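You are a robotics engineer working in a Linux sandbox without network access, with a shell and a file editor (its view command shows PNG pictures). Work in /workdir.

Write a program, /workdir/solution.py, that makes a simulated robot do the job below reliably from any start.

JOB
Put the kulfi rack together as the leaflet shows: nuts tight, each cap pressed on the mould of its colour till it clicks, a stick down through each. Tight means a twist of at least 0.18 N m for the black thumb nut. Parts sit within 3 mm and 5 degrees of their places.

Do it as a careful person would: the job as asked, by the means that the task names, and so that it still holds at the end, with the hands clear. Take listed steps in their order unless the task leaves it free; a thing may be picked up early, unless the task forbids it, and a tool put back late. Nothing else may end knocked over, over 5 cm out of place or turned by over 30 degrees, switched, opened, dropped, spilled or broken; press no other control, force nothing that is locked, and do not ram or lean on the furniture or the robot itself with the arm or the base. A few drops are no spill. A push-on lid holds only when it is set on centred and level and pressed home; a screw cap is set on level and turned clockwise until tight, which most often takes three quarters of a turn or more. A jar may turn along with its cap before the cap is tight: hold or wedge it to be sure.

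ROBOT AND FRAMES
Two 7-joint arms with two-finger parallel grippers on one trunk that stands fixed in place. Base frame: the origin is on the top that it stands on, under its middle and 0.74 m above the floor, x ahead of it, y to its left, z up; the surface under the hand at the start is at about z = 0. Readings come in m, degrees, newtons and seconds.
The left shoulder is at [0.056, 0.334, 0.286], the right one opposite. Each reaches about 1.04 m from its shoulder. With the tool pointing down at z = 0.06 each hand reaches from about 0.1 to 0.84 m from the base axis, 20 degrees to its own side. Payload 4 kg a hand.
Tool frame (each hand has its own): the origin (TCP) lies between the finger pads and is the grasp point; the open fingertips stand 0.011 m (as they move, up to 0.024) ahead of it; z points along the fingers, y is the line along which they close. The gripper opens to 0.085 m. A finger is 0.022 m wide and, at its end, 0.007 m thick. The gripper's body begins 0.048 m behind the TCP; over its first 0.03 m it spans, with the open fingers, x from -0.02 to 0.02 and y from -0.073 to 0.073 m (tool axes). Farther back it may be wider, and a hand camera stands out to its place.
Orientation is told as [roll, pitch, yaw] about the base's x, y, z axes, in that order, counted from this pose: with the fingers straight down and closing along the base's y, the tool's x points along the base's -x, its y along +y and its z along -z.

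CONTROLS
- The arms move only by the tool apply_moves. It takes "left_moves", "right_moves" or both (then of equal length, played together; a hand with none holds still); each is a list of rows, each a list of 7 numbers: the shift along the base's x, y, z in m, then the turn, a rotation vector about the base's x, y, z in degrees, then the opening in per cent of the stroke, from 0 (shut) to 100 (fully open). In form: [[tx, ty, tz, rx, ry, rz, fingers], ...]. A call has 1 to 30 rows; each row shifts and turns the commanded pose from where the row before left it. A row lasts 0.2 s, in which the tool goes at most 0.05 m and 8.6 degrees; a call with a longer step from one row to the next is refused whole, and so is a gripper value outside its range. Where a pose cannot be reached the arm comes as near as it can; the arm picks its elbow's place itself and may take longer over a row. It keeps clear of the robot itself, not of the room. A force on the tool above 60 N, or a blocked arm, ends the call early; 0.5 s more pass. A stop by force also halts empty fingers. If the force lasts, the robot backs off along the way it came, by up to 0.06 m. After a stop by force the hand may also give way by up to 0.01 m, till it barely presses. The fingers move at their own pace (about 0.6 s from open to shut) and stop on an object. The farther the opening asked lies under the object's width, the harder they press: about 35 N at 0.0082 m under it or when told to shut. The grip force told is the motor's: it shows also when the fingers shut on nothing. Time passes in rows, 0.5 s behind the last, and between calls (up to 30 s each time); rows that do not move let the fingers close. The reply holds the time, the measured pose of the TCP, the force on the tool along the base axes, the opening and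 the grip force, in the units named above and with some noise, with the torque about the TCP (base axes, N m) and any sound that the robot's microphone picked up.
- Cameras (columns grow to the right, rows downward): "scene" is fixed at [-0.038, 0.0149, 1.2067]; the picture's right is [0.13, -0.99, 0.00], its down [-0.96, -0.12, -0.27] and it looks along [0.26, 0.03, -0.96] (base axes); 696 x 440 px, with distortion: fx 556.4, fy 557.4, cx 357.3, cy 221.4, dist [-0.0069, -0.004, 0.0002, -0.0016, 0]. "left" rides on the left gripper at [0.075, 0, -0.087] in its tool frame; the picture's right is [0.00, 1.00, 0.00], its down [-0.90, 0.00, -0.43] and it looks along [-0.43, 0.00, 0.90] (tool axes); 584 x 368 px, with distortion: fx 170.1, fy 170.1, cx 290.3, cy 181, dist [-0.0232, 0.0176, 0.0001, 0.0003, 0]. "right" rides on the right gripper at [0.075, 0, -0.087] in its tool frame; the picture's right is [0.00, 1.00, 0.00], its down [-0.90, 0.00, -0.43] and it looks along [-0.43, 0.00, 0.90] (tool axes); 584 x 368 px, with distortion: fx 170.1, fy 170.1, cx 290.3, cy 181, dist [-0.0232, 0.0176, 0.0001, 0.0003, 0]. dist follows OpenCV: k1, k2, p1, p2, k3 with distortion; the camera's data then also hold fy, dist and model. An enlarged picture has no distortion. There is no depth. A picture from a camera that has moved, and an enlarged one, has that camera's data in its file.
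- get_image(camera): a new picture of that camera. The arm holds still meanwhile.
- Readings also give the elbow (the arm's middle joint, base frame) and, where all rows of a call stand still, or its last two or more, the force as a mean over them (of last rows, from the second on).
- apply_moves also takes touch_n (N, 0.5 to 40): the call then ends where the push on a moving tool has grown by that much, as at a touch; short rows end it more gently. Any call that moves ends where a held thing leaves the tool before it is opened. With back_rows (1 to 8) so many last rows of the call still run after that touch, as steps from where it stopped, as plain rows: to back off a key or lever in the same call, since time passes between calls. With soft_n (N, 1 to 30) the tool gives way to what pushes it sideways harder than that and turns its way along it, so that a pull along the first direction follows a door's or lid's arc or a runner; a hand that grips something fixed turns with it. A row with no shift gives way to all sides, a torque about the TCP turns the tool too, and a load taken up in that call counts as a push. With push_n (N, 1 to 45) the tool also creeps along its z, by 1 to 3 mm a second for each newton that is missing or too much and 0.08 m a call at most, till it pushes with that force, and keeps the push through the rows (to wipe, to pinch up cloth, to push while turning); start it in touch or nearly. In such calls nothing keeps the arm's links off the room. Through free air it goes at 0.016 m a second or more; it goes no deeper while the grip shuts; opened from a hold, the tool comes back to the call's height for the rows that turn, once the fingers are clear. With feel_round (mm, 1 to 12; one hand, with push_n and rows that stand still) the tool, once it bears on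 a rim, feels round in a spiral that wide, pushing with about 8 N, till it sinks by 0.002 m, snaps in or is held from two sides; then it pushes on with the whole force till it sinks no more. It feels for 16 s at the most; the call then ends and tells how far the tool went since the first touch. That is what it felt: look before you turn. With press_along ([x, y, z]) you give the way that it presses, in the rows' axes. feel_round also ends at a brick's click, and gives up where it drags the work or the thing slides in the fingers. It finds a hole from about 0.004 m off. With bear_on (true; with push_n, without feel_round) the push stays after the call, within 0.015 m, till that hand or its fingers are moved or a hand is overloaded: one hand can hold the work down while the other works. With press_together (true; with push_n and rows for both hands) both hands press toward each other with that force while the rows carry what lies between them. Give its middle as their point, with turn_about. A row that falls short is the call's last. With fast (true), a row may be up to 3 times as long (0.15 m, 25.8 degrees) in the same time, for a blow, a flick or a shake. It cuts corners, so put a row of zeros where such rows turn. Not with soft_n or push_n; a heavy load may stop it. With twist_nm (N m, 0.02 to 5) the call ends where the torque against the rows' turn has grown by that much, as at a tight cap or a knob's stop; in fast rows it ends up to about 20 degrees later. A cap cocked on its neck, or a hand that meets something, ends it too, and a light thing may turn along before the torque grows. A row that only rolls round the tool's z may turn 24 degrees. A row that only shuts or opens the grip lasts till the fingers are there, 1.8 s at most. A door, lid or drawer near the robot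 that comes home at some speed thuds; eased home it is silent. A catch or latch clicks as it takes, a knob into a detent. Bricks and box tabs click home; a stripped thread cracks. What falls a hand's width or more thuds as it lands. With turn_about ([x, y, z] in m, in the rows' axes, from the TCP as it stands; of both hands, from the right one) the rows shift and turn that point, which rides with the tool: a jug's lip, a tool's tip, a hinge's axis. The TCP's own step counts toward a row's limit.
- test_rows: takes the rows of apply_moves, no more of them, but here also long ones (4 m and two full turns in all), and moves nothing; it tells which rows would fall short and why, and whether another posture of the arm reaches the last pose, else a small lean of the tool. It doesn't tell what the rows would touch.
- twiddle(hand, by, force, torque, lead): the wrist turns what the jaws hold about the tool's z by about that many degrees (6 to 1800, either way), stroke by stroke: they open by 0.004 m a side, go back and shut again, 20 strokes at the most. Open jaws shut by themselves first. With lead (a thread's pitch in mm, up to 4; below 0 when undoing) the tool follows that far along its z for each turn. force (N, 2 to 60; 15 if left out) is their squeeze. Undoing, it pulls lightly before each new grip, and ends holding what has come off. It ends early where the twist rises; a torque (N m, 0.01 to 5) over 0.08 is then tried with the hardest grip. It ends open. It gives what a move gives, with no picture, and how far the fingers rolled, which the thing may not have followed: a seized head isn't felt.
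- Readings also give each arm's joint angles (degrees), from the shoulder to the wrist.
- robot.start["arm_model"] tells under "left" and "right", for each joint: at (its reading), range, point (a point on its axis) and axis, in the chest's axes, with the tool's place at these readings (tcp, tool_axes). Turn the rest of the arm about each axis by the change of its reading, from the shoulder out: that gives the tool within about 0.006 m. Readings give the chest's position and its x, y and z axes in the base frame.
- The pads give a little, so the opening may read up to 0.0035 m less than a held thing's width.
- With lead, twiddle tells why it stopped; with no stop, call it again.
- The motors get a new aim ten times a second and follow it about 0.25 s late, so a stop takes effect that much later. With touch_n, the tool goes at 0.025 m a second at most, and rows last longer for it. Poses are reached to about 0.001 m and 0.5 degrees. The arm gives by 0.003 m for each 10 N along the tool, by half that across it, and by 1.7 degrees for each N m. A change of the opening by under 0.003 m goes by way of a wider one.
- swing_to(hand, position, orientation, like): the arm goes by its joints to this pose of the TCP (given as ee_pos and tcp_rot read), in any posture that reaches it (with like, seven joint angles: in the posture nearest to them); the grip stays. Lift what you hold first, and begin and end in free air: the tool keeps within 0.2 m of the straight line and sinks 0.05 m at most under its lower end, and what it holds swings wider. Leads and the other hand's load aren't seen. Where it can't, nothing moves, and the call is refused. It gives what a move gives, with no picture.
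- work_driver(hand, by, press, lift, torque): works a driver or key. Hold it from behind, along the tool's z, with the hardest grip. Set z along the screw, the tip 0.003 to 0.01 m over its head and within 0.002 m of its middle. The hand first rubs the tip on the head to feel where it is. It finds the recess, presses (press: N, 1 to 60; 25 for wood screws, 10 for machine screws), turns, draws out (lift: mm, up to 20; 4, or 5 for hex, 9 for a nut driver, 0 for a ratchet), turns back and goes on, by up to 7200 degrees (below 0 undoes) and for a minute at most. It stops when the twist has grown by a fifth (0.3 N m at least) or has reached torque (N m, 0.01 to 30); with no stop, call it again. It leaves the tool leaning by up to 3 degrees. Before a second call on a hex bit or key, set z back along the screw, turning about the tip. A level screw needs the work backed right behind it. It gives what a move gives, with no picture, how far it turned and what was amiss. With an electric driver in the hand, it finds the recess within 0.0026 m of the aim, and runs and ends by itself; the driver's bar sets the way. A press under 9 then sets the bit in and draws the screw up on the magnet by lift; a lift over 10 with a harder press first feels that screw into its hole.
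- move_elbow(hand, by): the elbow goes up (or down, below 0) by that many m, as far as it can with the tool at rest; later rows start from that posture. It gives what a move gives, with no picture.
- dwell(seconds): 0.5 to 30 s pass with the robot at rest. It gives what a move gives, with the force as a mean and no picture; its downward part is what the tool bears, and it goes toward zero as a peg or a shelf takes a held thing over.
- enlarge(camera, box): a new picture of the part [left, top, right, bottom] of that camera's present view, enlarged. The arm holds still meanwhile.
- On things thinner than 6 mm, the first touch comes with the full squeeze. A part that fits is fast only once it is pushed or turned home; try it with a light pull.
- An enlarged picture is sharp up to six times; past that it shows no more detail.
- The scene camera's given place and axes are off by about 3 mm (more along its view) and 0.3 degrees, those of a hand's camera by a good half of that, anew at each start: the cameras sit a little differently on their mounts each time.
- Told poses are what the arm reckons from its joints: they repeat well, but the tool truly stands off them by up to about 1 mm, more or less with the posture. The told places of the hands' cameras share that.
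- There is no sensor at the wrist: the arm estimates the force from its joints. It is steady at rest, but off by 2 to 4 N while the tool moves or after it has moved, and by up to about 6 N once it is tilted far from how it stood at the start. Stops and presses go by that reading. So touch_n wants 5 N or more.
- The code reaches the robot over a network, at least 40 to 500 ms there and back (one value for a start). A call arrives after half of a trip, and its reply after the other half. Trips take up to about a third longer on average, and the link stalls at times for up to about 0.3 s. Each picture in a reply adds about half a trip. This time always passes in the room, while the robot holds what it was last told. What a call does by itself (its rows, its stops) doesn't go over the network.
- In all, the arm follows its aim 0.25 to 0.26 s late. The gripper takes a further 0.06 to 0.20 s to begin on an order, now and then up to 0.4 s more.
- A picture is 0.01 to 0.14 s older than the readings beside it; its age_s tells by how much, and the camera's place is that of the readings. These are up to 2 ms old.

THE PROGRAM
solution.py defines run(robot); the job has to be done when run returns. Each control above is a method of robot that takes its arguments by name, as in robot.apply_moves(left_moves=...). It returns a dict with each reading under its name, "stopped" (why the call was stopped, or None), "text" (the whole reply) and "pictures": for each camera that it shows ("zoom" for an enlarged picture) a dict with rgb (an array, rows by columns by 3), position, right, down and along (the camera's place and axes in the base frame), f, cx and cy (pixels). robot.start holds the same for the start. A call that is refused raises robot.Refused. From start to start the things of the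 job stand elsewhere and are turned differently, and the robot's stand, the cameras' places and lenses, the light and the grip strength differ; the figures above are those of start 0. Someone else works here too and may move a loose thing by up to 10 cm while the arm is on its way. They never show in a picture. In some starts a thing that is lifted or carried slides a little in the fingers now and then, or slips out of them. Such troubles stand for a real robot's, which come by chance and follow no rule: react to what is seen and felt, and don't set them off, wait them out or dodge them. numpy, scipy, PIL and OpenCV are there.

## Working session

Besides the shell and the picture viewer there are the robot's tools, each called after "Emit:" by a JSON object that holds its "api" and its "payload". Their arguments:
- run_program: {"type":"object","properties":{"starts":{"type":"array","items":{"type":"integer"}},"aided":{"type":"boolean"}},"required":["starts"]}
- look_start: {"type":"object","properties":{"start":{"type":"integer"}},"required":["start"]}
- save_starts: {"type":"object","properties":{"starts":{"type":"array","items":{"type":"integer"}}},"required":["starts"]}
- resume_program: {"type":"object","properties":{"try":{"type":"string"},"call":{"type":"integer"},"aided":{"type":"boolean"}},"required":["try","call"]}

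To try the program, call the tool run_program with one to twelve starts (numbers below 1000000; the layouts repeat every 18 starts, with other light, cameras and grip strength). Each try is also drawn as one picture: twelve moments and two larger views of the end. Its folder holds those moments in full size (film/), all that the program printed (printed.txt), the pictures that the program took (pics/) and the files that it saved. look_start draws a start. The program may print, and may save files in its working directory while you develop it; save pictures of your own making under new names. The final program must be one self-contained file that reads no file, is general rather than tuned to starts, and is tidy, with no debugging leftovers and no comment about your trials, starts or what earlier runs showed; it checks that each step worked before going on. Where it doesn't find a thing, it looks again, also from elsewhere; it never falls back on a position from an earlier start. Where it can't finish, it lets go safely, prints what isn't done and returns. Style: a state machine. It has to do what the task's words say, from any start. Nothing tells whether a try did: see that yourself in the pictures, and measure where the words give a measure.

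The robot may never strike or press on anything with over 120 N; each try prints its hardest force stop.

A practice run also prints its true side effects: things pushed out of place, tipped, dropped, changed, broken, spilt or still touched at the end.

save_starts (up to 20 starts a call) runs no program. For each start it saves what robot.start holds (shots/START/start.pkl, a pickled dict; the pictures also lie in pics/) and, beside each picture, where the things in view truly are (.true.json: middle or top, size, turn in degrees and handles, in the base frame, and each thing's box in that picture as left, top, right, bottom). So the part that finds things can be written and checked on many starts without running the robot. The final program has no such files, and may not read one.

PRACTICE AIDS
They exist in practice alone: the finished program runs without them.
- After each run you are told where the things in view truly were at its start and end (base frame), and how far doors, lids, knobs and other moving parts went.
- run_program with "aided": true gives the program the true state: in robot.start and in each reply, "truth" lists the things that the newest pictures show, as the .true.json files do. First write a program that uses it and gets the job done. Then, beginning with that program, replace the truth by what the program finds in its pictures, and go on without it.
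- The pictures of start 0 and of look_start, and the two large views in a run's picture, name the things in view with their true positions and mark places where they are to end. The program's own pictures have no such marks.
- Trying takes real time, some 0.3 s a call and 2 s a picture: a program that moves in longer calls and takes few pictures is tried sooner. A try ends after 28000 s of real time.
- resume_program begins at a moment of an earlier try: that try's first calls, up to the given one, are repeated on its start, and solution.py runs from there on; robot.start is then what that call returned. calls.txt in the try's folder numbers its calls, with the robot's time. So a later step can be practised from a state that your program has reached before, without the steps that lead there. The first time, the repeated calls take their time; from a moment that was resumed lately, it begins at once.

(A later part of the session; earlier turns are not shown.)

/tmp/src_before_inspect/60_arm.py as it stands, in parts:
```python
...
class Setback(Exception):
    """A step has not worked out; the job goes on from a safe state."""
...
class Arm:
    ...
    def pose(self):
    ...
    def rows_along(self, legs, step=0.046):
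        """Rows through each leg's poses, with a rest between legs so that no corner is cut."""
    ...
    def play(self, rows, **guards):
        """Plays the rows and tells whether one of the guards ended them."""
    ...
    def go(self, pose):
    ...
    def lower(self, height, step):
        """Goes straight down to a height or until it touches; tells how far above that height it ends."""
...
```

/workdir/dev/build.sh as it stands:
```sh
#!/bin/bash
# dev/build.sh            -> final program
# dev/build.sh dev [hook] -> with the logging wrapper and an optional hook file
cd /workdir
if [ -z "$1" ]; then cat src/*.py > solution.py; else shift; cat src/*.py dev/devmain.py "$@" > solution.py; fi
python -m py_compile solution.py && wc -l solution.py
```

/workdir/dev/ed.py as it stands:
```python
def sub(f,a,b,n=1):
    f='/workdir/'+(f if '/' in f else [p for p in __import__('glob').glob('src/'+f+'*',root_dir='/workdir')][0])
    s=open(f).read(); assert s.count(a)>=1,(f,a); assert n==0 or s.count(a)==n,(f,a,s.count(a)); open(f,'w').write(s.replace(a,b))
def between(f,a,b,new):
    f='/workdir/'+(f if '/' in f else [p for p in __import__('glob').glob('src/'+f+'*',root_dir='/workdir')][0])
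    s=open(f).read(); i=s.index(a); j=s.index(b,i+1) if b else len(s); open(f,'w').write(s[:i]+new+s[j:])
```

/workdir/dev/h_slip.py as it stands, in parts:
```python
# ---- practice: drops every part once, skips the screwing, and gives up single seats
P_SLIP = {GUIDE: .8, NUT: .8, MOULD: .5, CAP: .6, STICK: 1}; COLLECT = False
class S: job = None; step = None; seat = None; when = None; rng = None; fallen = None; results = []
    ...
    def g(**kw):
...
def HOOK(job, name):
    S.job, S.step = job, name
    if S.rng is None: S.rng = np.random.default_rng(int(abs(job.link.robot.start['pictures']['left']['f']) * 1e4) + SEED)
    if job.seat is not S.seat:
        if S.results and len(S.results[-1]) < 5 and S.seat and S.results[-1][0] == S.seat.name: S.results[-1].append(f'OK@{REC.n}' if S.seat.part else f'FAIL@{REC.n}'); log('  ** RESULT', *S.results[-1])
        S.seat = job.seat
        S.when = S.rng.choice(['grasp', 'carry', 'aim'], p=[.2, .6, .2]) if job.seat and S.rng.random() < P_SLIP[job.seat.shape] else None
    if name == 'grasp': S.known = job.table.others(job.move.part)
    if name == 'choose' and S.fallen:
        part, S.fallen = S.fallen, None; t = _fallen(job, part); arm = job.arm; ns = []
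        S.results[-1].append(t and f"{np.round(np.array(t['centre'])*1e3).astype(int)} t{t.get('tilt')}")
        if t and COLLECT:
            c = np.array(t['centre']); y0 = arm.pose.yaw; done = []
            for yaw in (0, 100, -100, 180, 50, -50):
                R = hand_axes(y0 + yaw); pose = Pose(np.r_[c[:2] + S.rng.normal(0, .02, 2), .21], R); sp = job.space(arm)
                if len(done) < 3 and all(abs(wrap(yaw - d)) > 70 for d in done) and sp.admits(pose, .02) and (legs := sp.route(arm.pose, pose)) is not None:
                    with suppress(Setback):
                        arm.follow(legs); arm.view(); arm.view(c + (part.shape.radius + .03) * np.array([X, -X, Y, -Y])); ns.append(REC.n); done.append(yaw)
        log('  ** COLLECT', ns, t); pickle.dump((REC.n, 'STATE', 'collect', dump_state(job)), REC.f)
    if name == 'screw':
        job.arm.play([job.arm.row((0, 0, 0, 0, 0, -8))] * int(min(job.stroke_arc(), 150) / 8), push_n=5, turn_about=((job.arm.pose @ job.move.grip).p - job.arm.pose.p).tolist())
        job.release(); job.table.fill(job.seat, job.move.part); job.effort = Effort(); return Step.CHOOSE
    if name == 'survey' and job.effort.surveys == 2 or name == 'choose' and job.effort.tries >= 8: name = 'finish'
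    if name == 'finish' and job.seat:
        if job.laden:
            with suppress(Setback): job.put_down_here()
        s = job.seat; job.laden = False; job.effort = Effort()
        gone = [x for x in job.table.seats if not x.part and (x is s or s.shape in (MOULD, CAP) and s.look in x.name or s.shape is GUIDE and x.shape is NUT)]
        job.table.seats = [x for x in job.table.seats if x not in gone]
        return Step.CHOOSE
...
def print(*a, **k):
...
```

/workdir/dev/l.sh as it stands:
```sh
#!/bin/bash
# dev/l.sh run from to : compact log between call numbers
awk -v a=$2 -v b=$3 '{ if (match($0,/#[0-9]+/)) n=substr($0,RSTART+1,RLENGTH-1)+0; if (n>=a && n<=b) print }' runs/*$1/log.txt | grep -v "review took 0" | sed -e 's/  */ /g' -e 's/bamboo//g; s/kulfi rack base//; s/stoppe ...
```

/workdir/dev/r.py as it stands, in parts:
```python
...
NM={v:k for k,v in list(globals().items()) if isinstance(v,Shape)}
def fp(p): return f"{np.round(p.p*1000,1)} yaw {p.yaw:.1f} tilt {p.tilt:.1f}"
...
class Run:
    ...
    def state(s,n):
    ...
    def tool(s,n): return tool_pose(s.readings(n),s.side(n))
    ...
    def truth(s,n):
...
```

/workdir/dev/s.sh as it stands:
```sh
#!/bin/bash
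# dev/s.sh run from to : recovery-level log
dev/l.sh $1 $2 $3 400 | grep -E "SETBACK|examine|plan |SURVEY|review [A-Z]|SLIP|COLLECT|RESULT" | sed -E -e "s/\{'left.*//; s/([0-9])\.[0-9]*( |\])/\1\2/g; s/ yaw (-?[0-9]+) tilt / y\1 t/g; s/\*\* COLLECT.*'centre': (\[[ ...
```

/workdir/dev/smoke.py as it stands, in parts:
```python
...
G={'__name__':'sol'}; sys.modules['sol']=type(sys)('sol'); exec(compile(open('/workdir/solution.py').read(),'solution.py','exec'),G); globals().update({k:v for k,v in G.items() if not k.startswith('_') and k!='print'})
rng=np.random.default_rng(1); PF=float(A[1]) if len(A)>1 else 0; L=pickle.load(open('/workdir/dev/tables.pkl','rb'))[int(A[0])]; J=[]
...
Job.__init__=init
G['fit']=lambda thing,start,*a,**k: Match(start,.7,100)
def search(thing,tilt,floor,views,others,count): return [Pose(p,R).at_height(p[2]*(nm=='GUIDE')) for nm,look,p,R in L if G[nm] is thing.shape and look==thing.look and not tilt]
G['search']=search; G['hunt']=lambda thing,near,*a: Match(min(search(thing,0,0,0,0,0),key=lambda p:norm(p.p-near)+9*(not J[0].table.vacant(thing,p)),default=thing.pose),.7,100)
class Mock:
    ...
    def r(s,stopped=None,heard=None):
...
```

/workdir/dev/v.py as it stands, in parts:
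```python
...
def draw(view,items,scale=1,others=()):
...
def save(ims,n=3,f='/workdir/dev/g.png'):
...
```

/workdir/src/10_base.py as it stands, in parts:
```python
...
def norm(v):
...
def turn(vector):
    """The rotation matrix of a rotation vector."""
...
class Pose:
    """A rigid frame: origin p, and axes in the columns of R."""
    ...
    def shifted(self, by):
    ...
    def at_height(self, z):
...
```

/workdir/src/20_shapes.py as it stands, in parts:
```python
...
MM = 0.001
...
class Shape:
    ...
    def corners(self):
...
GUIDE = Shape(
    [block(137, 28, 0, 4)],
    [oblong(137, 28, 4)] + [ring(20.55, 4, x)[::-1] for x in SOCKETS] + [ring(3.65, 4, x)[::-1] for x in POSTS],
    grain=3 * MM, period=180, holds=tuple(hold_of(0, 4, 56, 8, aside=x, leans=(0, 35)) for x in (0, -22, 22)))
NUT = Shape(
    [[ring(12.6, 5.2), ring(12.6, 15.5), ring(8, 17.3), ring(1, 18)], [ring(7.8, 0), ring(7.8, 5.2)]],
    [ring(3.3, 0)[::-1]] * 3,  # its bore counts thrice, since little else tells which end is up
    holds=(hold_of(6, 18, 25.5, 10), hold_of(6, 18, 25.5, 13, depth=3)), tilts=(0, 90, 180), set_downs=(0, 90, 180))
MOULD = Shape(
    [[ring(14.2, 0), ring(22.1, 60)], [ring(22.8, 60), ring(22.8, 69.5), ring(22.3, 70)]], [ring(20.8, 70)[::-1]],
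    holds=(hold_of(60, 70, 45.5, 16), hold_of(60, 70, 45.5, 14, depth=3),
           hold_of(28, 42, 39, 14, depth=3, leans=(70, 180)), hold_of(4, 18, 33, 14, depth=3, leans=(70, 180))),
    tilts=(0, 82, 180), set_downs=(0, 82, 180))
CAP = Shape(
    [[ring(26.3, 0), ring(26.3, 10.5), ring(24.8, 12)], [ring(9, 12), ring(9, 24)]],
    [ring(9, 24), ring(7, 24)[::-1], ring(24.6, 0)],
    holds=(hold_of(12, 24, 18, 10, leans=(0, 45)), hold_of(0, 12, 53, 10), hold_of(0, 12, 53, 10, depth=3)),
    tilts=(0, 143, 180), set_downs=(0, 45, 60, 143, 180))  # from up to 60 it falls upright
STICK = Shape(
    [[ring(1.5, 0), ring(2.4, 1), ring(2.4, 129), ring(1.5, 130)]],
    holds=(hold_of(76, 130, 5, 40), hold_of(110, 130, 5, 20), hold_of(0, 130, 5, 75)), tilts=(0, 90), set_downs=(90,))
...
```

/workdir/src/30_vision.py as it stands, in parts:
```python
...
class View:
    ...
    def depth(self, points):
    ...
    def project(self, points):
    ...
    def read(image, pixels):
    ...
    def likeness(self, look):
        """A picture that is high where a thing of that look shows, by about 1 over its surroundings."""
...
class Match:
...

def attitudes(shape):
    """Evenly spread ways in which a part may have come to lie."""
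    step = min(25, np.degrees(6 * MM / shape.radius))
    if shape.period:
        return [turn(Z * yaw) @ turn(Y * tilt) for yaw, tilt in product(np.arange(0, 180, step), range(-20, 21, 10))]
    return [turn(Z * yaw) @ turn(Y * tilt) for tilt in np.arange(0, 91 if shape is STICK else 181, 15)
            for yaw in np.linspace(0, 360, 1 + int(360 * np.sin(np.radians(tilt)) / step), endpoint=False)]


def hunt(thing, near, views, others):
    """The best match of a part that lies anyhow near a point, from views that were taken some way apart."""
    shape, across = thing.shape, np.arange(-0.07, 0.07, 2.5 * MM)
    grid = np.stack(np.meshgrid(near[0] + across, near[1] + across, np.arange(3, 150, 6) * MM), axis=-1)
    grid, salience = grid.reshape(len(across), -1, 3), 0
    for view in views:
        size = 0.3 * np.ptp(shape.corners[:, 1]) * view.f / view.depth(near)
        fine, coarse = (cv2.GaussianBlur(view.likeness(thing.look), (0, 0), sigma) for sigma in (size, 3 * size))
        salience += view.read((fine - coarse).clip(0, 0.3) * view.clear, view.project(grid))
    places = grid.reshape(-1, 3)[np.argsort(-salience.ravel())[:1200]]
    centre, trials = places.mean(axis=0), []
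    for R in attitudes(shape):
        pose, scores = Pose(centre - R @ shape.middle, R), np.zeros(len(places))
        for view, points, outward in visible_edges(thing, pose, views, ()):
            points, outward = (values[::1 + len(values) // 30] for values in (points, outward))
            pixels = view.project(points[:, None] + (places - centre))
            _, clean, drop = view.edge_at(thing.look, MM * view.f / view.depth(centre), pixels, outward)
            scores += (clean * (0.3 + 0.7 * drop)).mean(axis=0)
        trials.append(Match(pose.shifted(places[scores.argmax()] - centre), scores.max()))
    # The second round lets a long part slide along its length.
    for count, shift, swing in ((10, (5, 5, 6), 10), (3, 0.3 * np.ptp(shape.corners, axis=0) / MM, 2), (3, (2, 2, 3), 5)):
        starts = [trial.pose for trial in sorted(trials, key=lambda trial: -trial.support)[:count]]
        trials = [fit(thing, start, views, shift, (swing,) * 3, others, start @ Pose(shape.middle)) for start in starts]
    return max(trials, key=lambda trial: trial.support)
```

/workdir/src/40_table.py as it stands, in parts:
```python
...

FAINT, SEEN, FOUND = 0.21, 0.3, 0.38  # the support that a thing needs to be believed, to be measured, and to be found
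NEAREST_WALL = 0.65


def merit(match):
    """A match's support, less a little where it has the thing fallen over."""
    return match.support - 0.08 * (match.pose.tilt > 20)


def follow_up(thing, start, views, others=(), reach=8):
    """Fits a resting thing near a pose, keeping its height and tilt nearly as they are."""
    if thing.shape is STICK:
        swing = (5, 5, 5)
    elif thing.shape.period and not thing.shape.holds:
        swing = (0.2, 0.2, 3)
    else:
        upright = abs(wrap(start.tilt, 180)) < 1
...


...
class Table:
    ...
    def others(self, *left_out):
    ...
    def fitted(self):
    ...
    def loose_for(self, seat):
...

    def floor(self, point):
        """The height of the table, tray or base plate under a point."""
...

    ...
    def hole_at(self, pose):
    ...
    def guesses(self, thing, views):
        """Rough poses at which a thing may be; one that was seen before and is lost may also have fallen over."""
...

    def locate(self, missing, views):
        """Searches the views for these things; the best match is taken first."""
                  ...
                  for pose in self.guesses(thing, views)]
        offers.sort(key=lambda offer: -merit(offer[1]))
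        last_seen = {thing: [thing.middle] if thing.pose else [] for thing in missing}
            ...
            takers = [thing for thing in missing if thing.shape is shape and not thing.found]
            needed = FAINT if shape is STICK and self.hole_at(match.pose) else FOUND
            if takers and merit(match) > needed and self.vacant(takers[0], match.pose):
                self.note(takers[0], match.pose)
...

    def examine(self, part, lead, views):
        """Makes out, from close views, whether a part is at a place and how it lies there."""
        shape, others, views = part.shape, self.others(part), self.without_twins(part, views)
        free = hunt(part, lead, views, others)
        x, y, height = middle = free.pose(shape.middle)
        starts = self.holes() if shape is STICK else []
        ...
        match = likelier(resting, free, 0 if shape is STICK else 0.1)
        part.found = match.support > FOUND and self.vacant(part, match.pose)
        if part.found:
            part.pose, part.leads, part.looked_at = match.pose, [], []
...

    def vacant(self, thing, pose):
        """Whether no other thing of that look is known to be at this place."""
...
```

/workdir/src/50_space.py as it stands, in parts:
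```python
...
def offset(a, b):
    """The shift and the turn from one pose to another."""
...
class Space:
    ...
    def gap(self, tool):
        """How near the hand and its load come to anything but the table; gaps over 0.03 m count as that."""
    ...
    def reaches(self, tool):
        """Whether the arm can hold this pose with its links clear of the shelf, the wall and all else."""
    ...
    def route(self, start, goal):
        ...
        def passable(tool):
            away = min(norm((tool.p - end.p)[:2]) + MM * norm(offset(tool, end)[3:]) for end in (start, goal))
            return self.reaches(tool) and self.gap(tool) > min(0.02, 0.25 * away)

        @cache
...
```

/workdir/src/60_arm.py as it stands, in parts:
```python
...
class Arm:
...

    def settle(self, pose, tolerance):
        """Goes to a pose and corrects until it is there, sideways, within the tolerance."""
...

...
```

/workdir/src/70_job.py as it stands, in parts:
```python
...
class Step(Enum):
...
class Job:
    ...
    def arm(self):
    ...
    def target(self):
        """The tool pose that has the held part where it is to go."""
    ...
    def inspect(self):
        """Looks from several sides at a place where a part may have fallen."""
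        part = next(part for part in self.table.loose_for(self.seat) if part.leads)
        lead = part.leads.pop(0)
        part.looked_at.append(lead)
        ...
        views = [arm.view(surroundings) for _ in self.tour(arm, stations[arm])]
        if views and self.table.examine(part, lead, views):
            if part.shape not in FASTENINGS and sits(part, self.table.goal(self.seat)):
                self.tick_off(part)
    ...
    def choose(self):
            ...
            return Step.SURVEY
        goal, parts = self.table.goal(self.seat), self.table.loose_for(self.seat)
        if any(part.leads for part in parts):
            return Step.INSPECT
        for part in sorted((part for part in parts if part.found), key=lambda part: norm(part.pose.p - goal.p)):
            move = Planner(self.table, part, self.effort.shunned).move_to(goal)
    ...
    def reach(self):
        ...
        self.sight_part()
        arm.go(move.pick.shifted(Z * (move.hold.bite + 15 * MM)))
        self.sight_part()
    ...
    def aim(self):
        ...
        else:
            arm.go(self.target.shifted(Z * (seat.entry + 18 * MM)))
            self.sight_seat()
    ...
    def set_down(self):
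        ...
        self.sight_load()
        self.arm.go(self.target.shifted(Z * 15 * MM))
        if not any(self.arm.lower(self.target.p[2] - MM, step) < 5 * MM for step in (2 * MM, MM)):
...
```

```bash
cd /workdir && python - <<'EOF'
exec(open('/workdir/dev/ed.py').read())
between('30','def attitudes(shape):','''        pose, scores = Pose(centre''','''def spread(*ranges):
    return np.stack(np.meshgrid(*ranges), axis=-1).reshape(-1, 3) * MM


def round_trials(thing, near, views):
    """Places near a point where something of a round part's look stands out, and all ways in which it may be turned."""
    shape, across, salience = thing.shape, np.arange(-70, 70, 2.5), 0
    places = spread(across, across, range(3, 150, 6)) + near * (1, 1, 0)
    for view in views:
        size = 0.3 * np.ptp(shape.corners[:, 1]) * view.f / view.depth(near)
        fine, coarse = (cv2.GaussianBlur(view.likeness(thing.look), (0, 0), sigma) for sigma in (size, 3 * size))
        salience += view.read((fine - coarse).clip(0, 0.3) * view.clear, view.project(places.reshape(len(across), -1, 3)))
    step = min(25, np.degrees(6 * MM / shape.radius))
    return (places[np.argsort(-salience.ravel())[:1200]],
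            [turn(Z * yaw) @ turn(Y * tilt) for tilt in np.arange(0, 91 if shape is STICK else 181, 15)
             for yaw in np.linspace(0, 360, 1 + int(360 * np.sin(np.radians(tilt)) / step), endpoint=False)])


def guide_trials(guess):
    """Places and turns round a guess that has the guide lying level, and that may be off by a whole hole."""
    across = np.arange(-9, 10, 3)
    places = guess.at_height(0)(spread(np.r_[across - 58, across, across + 58], across, range(2, 70, 5)))
    return places, [guess.R @ turn(Z * yaw) @ turn(Y * pitch) @ turn(X * roll)
                    for yaw, pitch, roll in product((-3, 0, 3), range(-25, 26, 5), range(-45, 46, 15))]


def hunt(thing, places, turns, views, others):
    """The best match of a part that has its middle near one of the places and is turned nearly by one of the turns."""
    shape, centre, trials = thing.shape, places.mean(axis=0), []
    for R in turns:
''')
sub('30','''    for count, shift, swing in ((10, (5, 5, 6), 10), (3, 0.3 * np.ptp(shape.corners, axis=0) / MM, 2), (3, (2, 2, 3), 5)):
''','''    lengthwise, coarse = 0.3 * np.ptp(shape.corners, axis=0) / MM, min(10, np.degrees(12 * MM / shape.radius))
    for count, shift, swing in ((10, (5, 5, 6), coarse), (3, lengthwise, 1), (3, (2, 2, 3), coarse / 2)):
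''')
sub('40','''        free = hunt(part, lead, views, others)
''','''        if shape is GUIDE:
            trials = guide_trials(next(iter(search(part, 0, lead[2], views, others, 1)), Pose(lead)))
        else:
            trials = round_trials(part, lead, views)
        free = hunt(part, *trials, views, others)
''')
between('40','def merit(match):','def follow_up(','')
sub('40','''    def locate(self, missing, views):''','''    def merit(self, shape, match):
        """A match's support: less where it has the thing fallen over, and more where it has a stick in its hole."""
        expected = shape is STICK and self.hole_at(match.pose) is not None
        return match.support - 0.08 * (match.pose.tilt > 20) + (FOUND - FAINT) * expected

    def locate(self, missing, views):''')
sub('40','-merit(offer[1]))','-self.merit(*offer))')
sub('40','''            needed = FAINT if shape is STICK and self.hole_at(match.pose) else FOUND
            if takers and merit(match) > needed and''','''            if takers and self.merit(shape, match) > FOUND and''')
sub('40','''    def floor(self, point):''','''    def doubtful(self):
        return [thing for thing in self.things if thing.leads and thing not in self.fitted()]

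    def floor(self, point):''')
sub('70','''        part = next(part for part in self.table.loose_for(self.seat) if part.leads)
''','''        part = self.table.doubtful()[0]
''')
sub('70','''        if views and self.table.examine(part, lead, views):
''','''        if views and self.table.examine(part, lead, views) and part in self.table.loose_for(self.seat):
''')
sub('70','''        goal, parts = self.table.goal(self.seat), self.table.loose_for(self.seat)
        if any(part.leads for part in parts):
            return Step.INSPECT
''','''        if self.table.doubtful():
            return Step.INSPECT
        goal, parts = self.table.goal(self.seat), self.table.loose_for(self.seat)
''')
# guarded approaches
sub('60','''    def settle(self, pose, tolerance):''','''    def approach(self, pose):
        """Goes to a pose among the things, slowly enough to stop at a touch."""
        if all(self.play(self.rows_along([[pose]], 10 * MM), touch_n=12) for _ in range(2)):
            raise Setback(f"the {self.side} hand has met something")

    def settle(self, pose, tolerance):''')
sub('70','arm.go(move.pick.shifted(Z * (move.hold.bite + 15 * MM)))','arm.approach(move.pick.shifted(Z * (move.hold.bite + 15 * MM)))')
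sub('70','arm.go(self.target.shifted(Z * (seat.entry + 18 * MM)))','arm.approach(self.target.shifted(Z * (seat.entry + 18 * MM)))')
sub('70','self.arm.go(self.target.shifted(Z * 15 * MM))','self.arm.approach(self.target.shifted(Z * 15 * MM))')
sub('dev/smoke.py',"G['hunt']=lambda thing,near,*a:","G['round_trials']=lambda t,n,v:(n,0); G['guide_trials']=lambda g:(g.p,0); G['hunt']=lambda thing,near,*a:")
sub('dev/smoke.py',"Match(start,.7,100)","Match(start,np.float64(.1 if rng.random()<PF and J[0].move else .7),100)")
EOF
cat > dev/t13.py <<'EOF'
# re-run examine on recorded inspections: t13.py run:n ...
exec(open('/workdir/dev/r.py').read())
ims=[]
for a in sys.argv[1:]:
    d,n=a.split(':'); n=int(n); r=Run(d); k=[x[0] for x in r.states if x[1]=='inspect' and x[0]<n][-1]; st=r.state(k); tb=st['table']
    seat=next(s for s in tb.seats if not s.part); part=([p for p in tb.loose_for(seat) if p.leads] if d<'033' else tb.doubtful())[0]
    V=[r.view(m) for m in range(k+1,n+1) if r.calls[m][0]=='enlarge']; t0=time.time(); ok=tb.examine(part,part.leads[0],V)
    T=[t for m in range(k+1,n+1) for t in r.truth(m) if NM[part.shape].lower() in t['name'].split()[-1]]; t=min(T,key=lambda t:norm(part.middle-t['centre']),default=None)
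    print(a,ok,f'tilt {part.pose.tilt:.0f} s {follow_up(part,part.pose,V,tb.others(part)).support:.2f}',t and (((part.middle-t['centre'])*1e3).round(),t['tilt']),f'{time.time()-t0:.0f}s',flush=True)
    ims+=[cv2.resize(draw(v,[(part,part.pose)],1,tb.others(part)),(400,330)) for v in (V*4)[:4]]
save(ims,4,'/workdir/dev/g'+os.environ.get('G','')+'.png')
EOF
export OMP_NUM_THREADS=1; (G=2 python dev/t13.py 032_start23:58 032_start34:57 032_start34:72 > /tmp/a.txt 2>&1 & python dev/t13.py 032_start21:61 032_start33:59 032_start33:100; wait); cat /tmp/a.txt
```

```text
032_start21:61 True tilt 26 s 0.80 (array([ 1., -0., -0.]), 25) 16s
032_start33:59 True tilt 16 s 0.84 (array([ 2., -1., -0.]), 16) 16s
032_start33:100 False tilt 0 s 0.24 (array([ -6., -53.,  11.]), 11) 15s
032_start23:58 True tilt 3 s 0.88 (array([ 1., -1., -0.]), 3) 15s
032_start34:57 True tilt 13 s 0.86 (array([ 1., -1., -1.]), 12) 16s
032_start34:72 True tilt 13 s 0.88 (array([ 1., -1., -0.]), 11) 16s
```

View /workdir/dev/g.png

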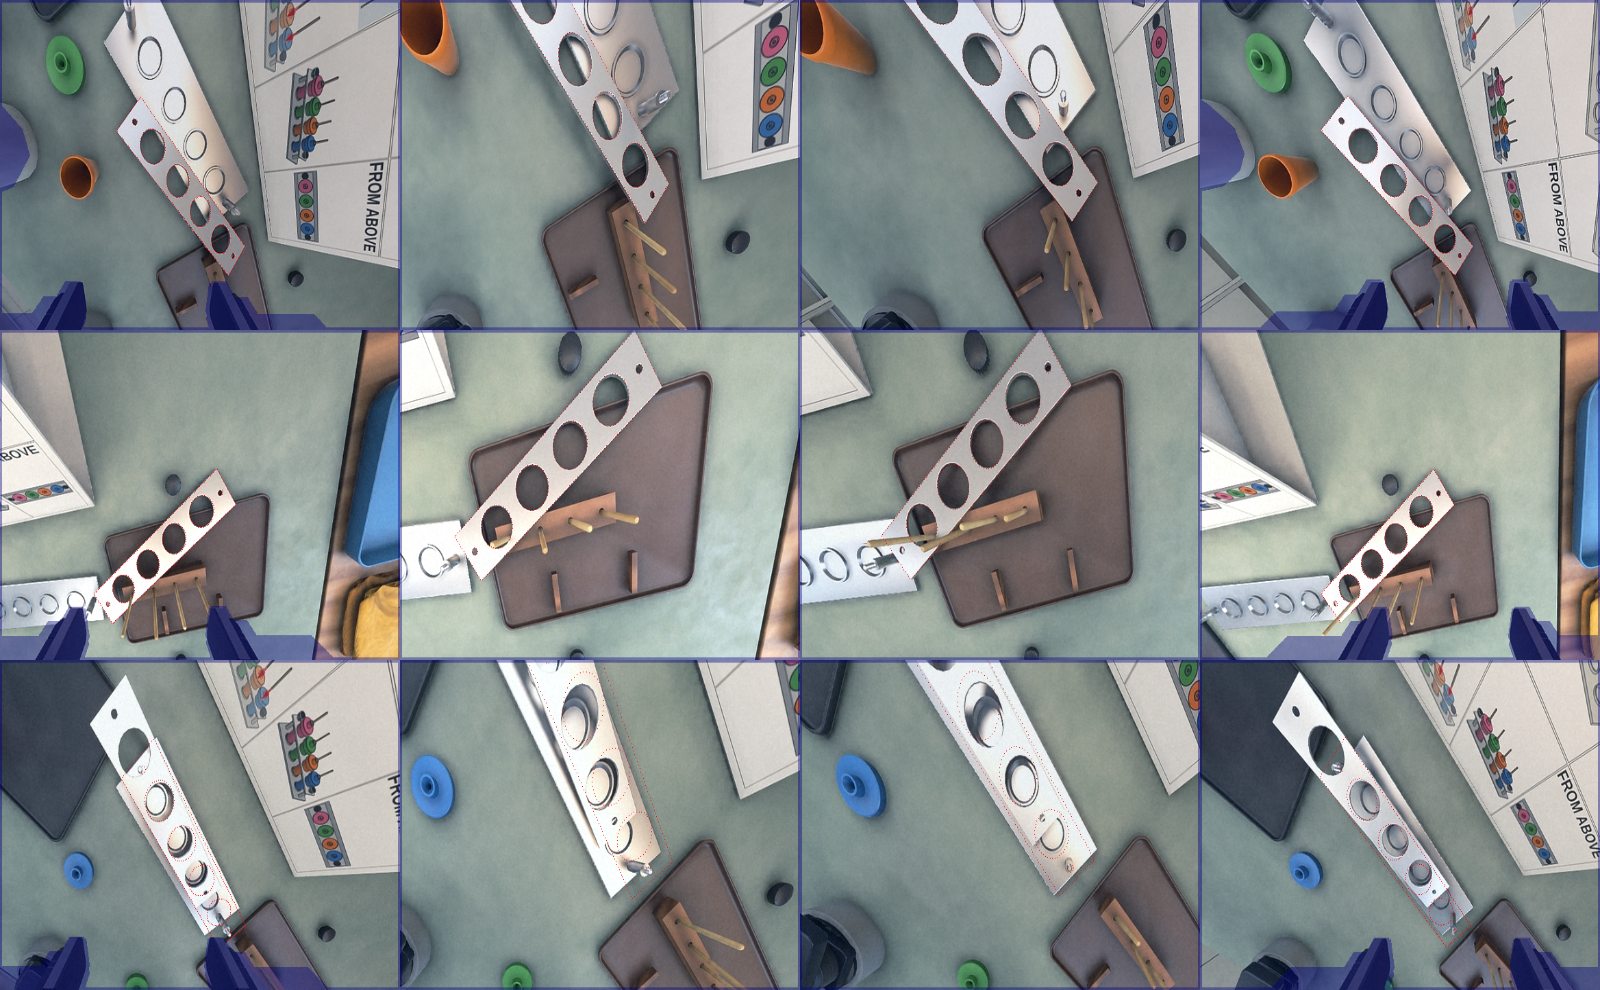

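```bash
cd /workdir && python - <<'EOF'
exec(open('/workdir/dev/ed.py').read())
sub('40','''            trials = guide_trials(next(iter(search(part, 0, lead[2], views, others, 1)), Pose(lead)))
''','''            guesses = (follow_up(part, pose, views, others) for pose in self.guesses(part, views))
            trials = guide_trials(max(guesses, key=lambda match: match.evidence, default=Match(Pose(lead))).pose)
''')
sub('50','''            away = min(norm((tool.p - end.p)[:2]) + MM * norm(offset(tool, end)[3:]) for end in (start, goal))
            return self.reaches(tool) and self.gap(tool) > min(0.02, 0.25 * away)
''','''            gone, left = (norm((tool.p - end.p)[:2]) + MM * norm(offset(tool, end)[3:]) for end in (start, goal))
            rising = gone < MM and tool.p[2] > start.p[2]
            return self.reaches(tool) and (rising or self.gap(tool) > min(0.02, gone / 4, left / 4))
''')
sub('dev/h_slip.py',"P_SLIP = {GUIDE: .8, NUT: .8, MOULD: .5, CAP: .6, STICK: 1}","P_SLIP = {GUIDE: .8, NUT: .6, MOULD: .3, CAP: .3, STICK: 1}")
sub('dev/h_slip.py',"int(abs(job.link.robot.start['pictures']['left']['f']) * 1e4)","int(job.link.robot.start['pictures']['left']['rgb'].sum())")
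EOF
dev/build.sh dev dev/h_slip.py; export OMP_NUM_THREADS=1; (python dev/smoke.py 8 0.03 2>&1 | tail -8 > /tmp/a.txt & python dev/t13.py 032_start21:61 032_start33:59 032_start33:100 032_start23:58 032_start34:57; wait); cat /tmp/a.txt; dev/s.sh 032_start24 109 290; dev/s.sh 032_start24 825 973;  dev/s.sh 032_start33 736 1021
```

```text
2093 solution.py
032_start21:61 True tilt 26 s 0.80 (array([ 1., -0., -0.]), 25) 18s
032_start33:59 True tilt 16 s 0.84 (array([ 2., -1., -0.]), 16) 16s
032_start33:100 False tilt 0 s 0.24 (array([ -6., -53.,  11.]), 11) 15s
032_start23:58 True tilt 3 s 0.88 (array([ 1., -1., -0.]), 3) 18s
032_start34:57 True tilt 13 s 0.86 (array([ 1., -1., -0.]), 12) 17s
second nut grasp 86 None OK@121
green mould carry 157 None FAIL@245
t 303.5999999999913 calls 383 cpu 26
 review NUT black [145 -191 18] y0 t180 s 0.68
 TRUE [0.142, -0.191, 0]
 #125 examine 4v lead [145 -191 9] 8s mid [144 -192 9] tilt 180 |  nut err [2 -0 0] tilt 180
 plan 32.8s left cost 1 w 0 pick [144 -190 25] y86 t175 place [159 -38 25] y105 t175 spot [160 -40 18] y-0 t180.0
 #156 examine 4v lead [160 -40 10] 8s mid [160 -39 9] tilt 180 |  nut err [1 -0 -0] tilt 180
 plan 14.3s right cost 19 w 0 pick [160 -30 25] y-90 t145 place [413 126 21] y135 t125 spot [413 126 12] y-45 t90.0
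 #187 examine 4v lead [421 120 14] 7s mid [423 119 13] tilt 91 |  nut err [2 -0 -0] tilt 90
 plan 35.6s left cost 4 w 0 pick [424 118 33] y136 t175 place [161 -40 33] y180 t175 spot [151 -40 12] y-0 t90.0
 #215 examine 4v lead [160 -41 13] 8s mid [160 -42 13] tilt 89 |  nut err [1 -0 -0] tilt 90
 plan 4.9s right cost 20 w 0 pick [171 -41 31] y179 t155 place [424 381 20] y-75 t115 spot [420 400 0] y-0 t0.0
 #250 examine 4v lead [419 401 9] 8s mid [418 401 9] tilt 0 |  nut err [0 0 -0] tilt 0
 plan 7.7s left cost 9 w 0 pick [416 393 32] y80 t150 place [158 -47 32] y75 t150 spot [160 -40 0] y-0 t0.0
 plan 3.7s left cost 1 w 0 pick [159 -39 32] y117 t179 place [268 48 85] y-161 t180 spot None
 ** RESULT first nut carry 109 [142 -191 9] t180 OK@290
 plan 2.7s right cost 2 w 0 pick [315 -388 36] y-169 t180 place [283 -200 84] y-79 t180 spot None
 review CAP blue [75 1 -0] y-0 t0 s 0.67
 TRUE [0.072, 0.003, 0]
 #841 examine 4v lead [75 2 12] 12s mid [75 2 12] tilt 0 | blue mould cap err [2 -1 0] tilt 0
 plan 6.6s left cost 12 w 0 pick [79 2 23] y-171 t155 place [284 -159 92] y-117 t155 spot None
 !! SETBACK the hand has no room to put in the blue cap 
 #880 examine 4v lead [140 -60 29] 12s mid [103 -59 12] tilt 0 | blue mould cap err [1 -0 -0] tilt 0
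 plan 3.4s left cost 2 w 0 pick [103 -59 38] y107 t180 place [282 -163 107] y116 t179 spot None
 !! SETBACK the blue cap does not sit in its place 
 #920 examine 4v lead [282 -163 84] 14s mid [282 -163 84] tilt 5 | blue mould cap err [1 -0 -1] tilt 6
 plan 6.1s right cost 2 w 0 pick [280 -161 109] y-159 t174 place [282 -163 106] y-158 t179 spot None
 !! SETBACK the blue cap does not sit in its place 
 #955 examine 4v lead [283 -162 85] 14s mid [283 -163 84] tilt 0 | blue mould cap err [1 -1 0] tilt 3
 plan 8.2s right cost 3 w 0 pick [282 -162 110] y-104 t180 place [282 -163 108] y-103 t179 spot None
 ** RESULT blue cap carry 825 [72 3 12] t0 OK@973
 plan 1.2s left cost 1 w 0 pick [253 -283 118] y115 t179 place [272 9 126] y121 t179 spot None
 review STICK  [394 -144 2] y60 t90 s 0.71
 TRUE [0.425, -0.09, 0]
 #749 examine 4v lead [427 -88 2] 13s mid [428 -88 3] tilt 90 |  stick err [3 2 0] tilt 90
 plan 16.7s left cost 9 w 0 pick [446 -56 25] y-120 t174 place [516 260 25] y180 t175 spot [415 260 2] y-0 t90.0
 #778 examine 4v lead [480 260 3] 13s mid [480 261 3] tilt 90 |  stick err [0 0 1] tilt 90
 plan 3.8s right cost 14 w 0 pick [431 261 23] y179 t130 place [358 -3 126] y139 t139 spot None
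 ** RESULT stick for the pink cap carry 736 [425 -90 2] t90 OK@810
 plan 1.1s right cost 1 w 0 pick [314 -336 119] y-116 t178 place [340 -57 126] y-131 t179 spot None
 ** SLIP stick for the green cap carry 4 7
 !! SETBACK the right arm was stopped: the held thing left the tool (practice) 
 review STICK  [332 -159 2] y-65 t90 s 0.73
 TRUE [0.36, -0.216, 0]
 #838 examine 4v lead [359 -219 2] 13s mid [362 -214 19] tilt 88 |  stick err [2 1 2] tilt 92
 plan 20.3s right cost 11 w 0 pick [364 -218 33] y112 t162 place [476 260 26] y-0 t165 spot [415 260 2] y-0 t90.0
 !! SETBACK the spot on the table is not free 
[2185s #863] SURVEY stick for the green cap
 review GUIDE bright MISSING
 #894 examine 4v lead [480 260 11] 13s mid [481 260 3] tilt 89 |  stick err [0 0 0] tilt 90
 plan 3.8s right cost 3 w 0 pick [316 -370 119] y-146 t178 place [340 -57 126] y-161 t179 spot None
 review GUIDE bright MISSING
 ** RESULT stick for the green cap carry 825 [360 -216 16] t92 OK@922
 plan 0.4s right cost 0 w 0 pick [310 -412 118] y173 t178 place [331 -112 126] y-153 t179 spot None
 review GUIDE bright MISSING
 ** SLIP stick for the orange cap carry 2 7
 !! SETBACK the right arm was stopped: the held thing left the tool (practice) 
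 review GUIDE bright MISSING
 review STICK  [258 -183 2] y-83 t90 s 0.68
 TRUE [0.27, -0.26, 0]
 #951 examine 4v lead [266 -248 2] 15s mid [273 -260 11] tilt 82 |  stick err [3 -0 -2] tilt 83
 plan 13.2s left cost 13 w 0 pick [275 -298 29] y93 t176 place [505 485 25] y-135 t175 spot [434 414 2] y45 t90.0
 review GUIDE bright MISSING
 #983 examine 4v lead [481 459 1] 15s mid [482 461 3] tilt 90 |  stick err [0 0 1] tilt 90
 plan 5.2s right cost 14 w 0 pick [431 259 23] y-179 t129 place [340 -115 126] y161 t140 spot None
 review GUIDE bright MISSING
 ** RESULT stick for the orange cap carry 936 [270 -260 14] t83 OK@1021
```

```bash
cd /workdir && cat > /tmp/d.py <<'EOF'
exec(open('/workdir/dev/r.py').read())
r=Run('032_start33'); n=100; k=[x[0] for x in r.states if x[1]=='inspect' and x[0]<n][-1]; st=r.state(k); tb=st['table']; part=st['move'].part
V=[r.view(m) for m in range(k+1,n+1) if r.calls[m][0]=='enlarge']; O=tb.others(part)
print([t for t in r.truth(n) if 'guide' in t['name']])
for g in tb.guesses(part,V):
    m=follow_up(part,g,V,O); h=hunt(part,*guide_trials(m.pose),V,O); print(fp(g),'|',fp(m.pose),round(m.support,2),'|',fp(h.pose),round(h.support,2),flush=True)
EOF
OMP_NUM_THREADS=1 python /tmp/d.py
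```

```text
[{'name': 'holed guide', 'centre': [0.344, -0.031, 0.039], 'size': [0.274, 0.056, 0.004], 'yaw': -100.0, 'tilt': 11, 'foot_top_z': [0.012, 0.066]}]
[337.  -1.  20.] yaw 80.3 tilt 0.0 | [338.   -0.2  19.9] yaw 80.4 tilt 0.0 0.16 | [322.4 -76.6  -5.4] yaw 82.2 tilt 14.3 0.5
[346.  50.  20.] yaw 80.3 tilt 0.0 | [351.2  48.1  19.9] yaw 80.8 tilt 0.0 0.12 | [347.2 -27.3  36. ] yaw 79.8 tilt 10.9 0.72
[292.  11.  20.] yaw 80.3 tilt 0.0 | [291.7  11.2  20. ] yaw 80.3 tilt 0.0 0.11 | [299.  -11.8   0.1] yaw 76.7 tilt 45.2 0.13
[349. -28.  53.] yaw 80.3 tilt 0.0 | [349.3 -28.6  52.9] yaw 81.1 tilt 0.0 0.27 | [347.1 -27.6  36.3] yaw 79.7 tilt 11.0 0.72
[358.  29.  53.] yaw 82.7 tilt 0.0 | [358.5  26.7  52.8] yaw 82.5 tilt 0.0 0.3 | [347.1 -27.6  36.3] yaw 79.7 tilt 11.0 0.72
[367.  83.  53.] yaw 80.3 tilt 0.0 | [366.6  83.5  52.8] yaw 81.4 tilt 0.0 0.34 | [347.  -27.5  36.3] yaw 79.8 tilt 10.8 0.72
```

```bash
cd /workdir && python - <<'EOF'
exec(open('/workdir/dev/ed.py').read())
sub('40','''        part.found = match.support > FOUND and self.vacant(part, match.pose)
''','''        part.found = bool(match.support > (FOUND if self.vacant(part, match.pose) else SURE))
''')
sub('40','''FAINT, SEEN, FOUND = 0.21, 0.3, 0.38  # the support that a thing needs to be believed, to be measured, and to be found
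''','''# The support that a thing needs to be believed, to be measured, to be found, and to be told from a like thing next to it.
FAINT, SEEN, FOUND, SURE = 0.21, 0.3, 0.38, 0.58
''')
EOF
dev/build.sh dev dev/h_slip.py; export OMP_NUM_THREADS=1; (python dev/smoke.py 8 0.02 2>&1 | tail -4)
```

```text
2094 solution.py
second nut grasp 85 None OK@120
green mould carry 156 None FAIL@244
t 305.5999999999912 calls 382 cpu 26
```

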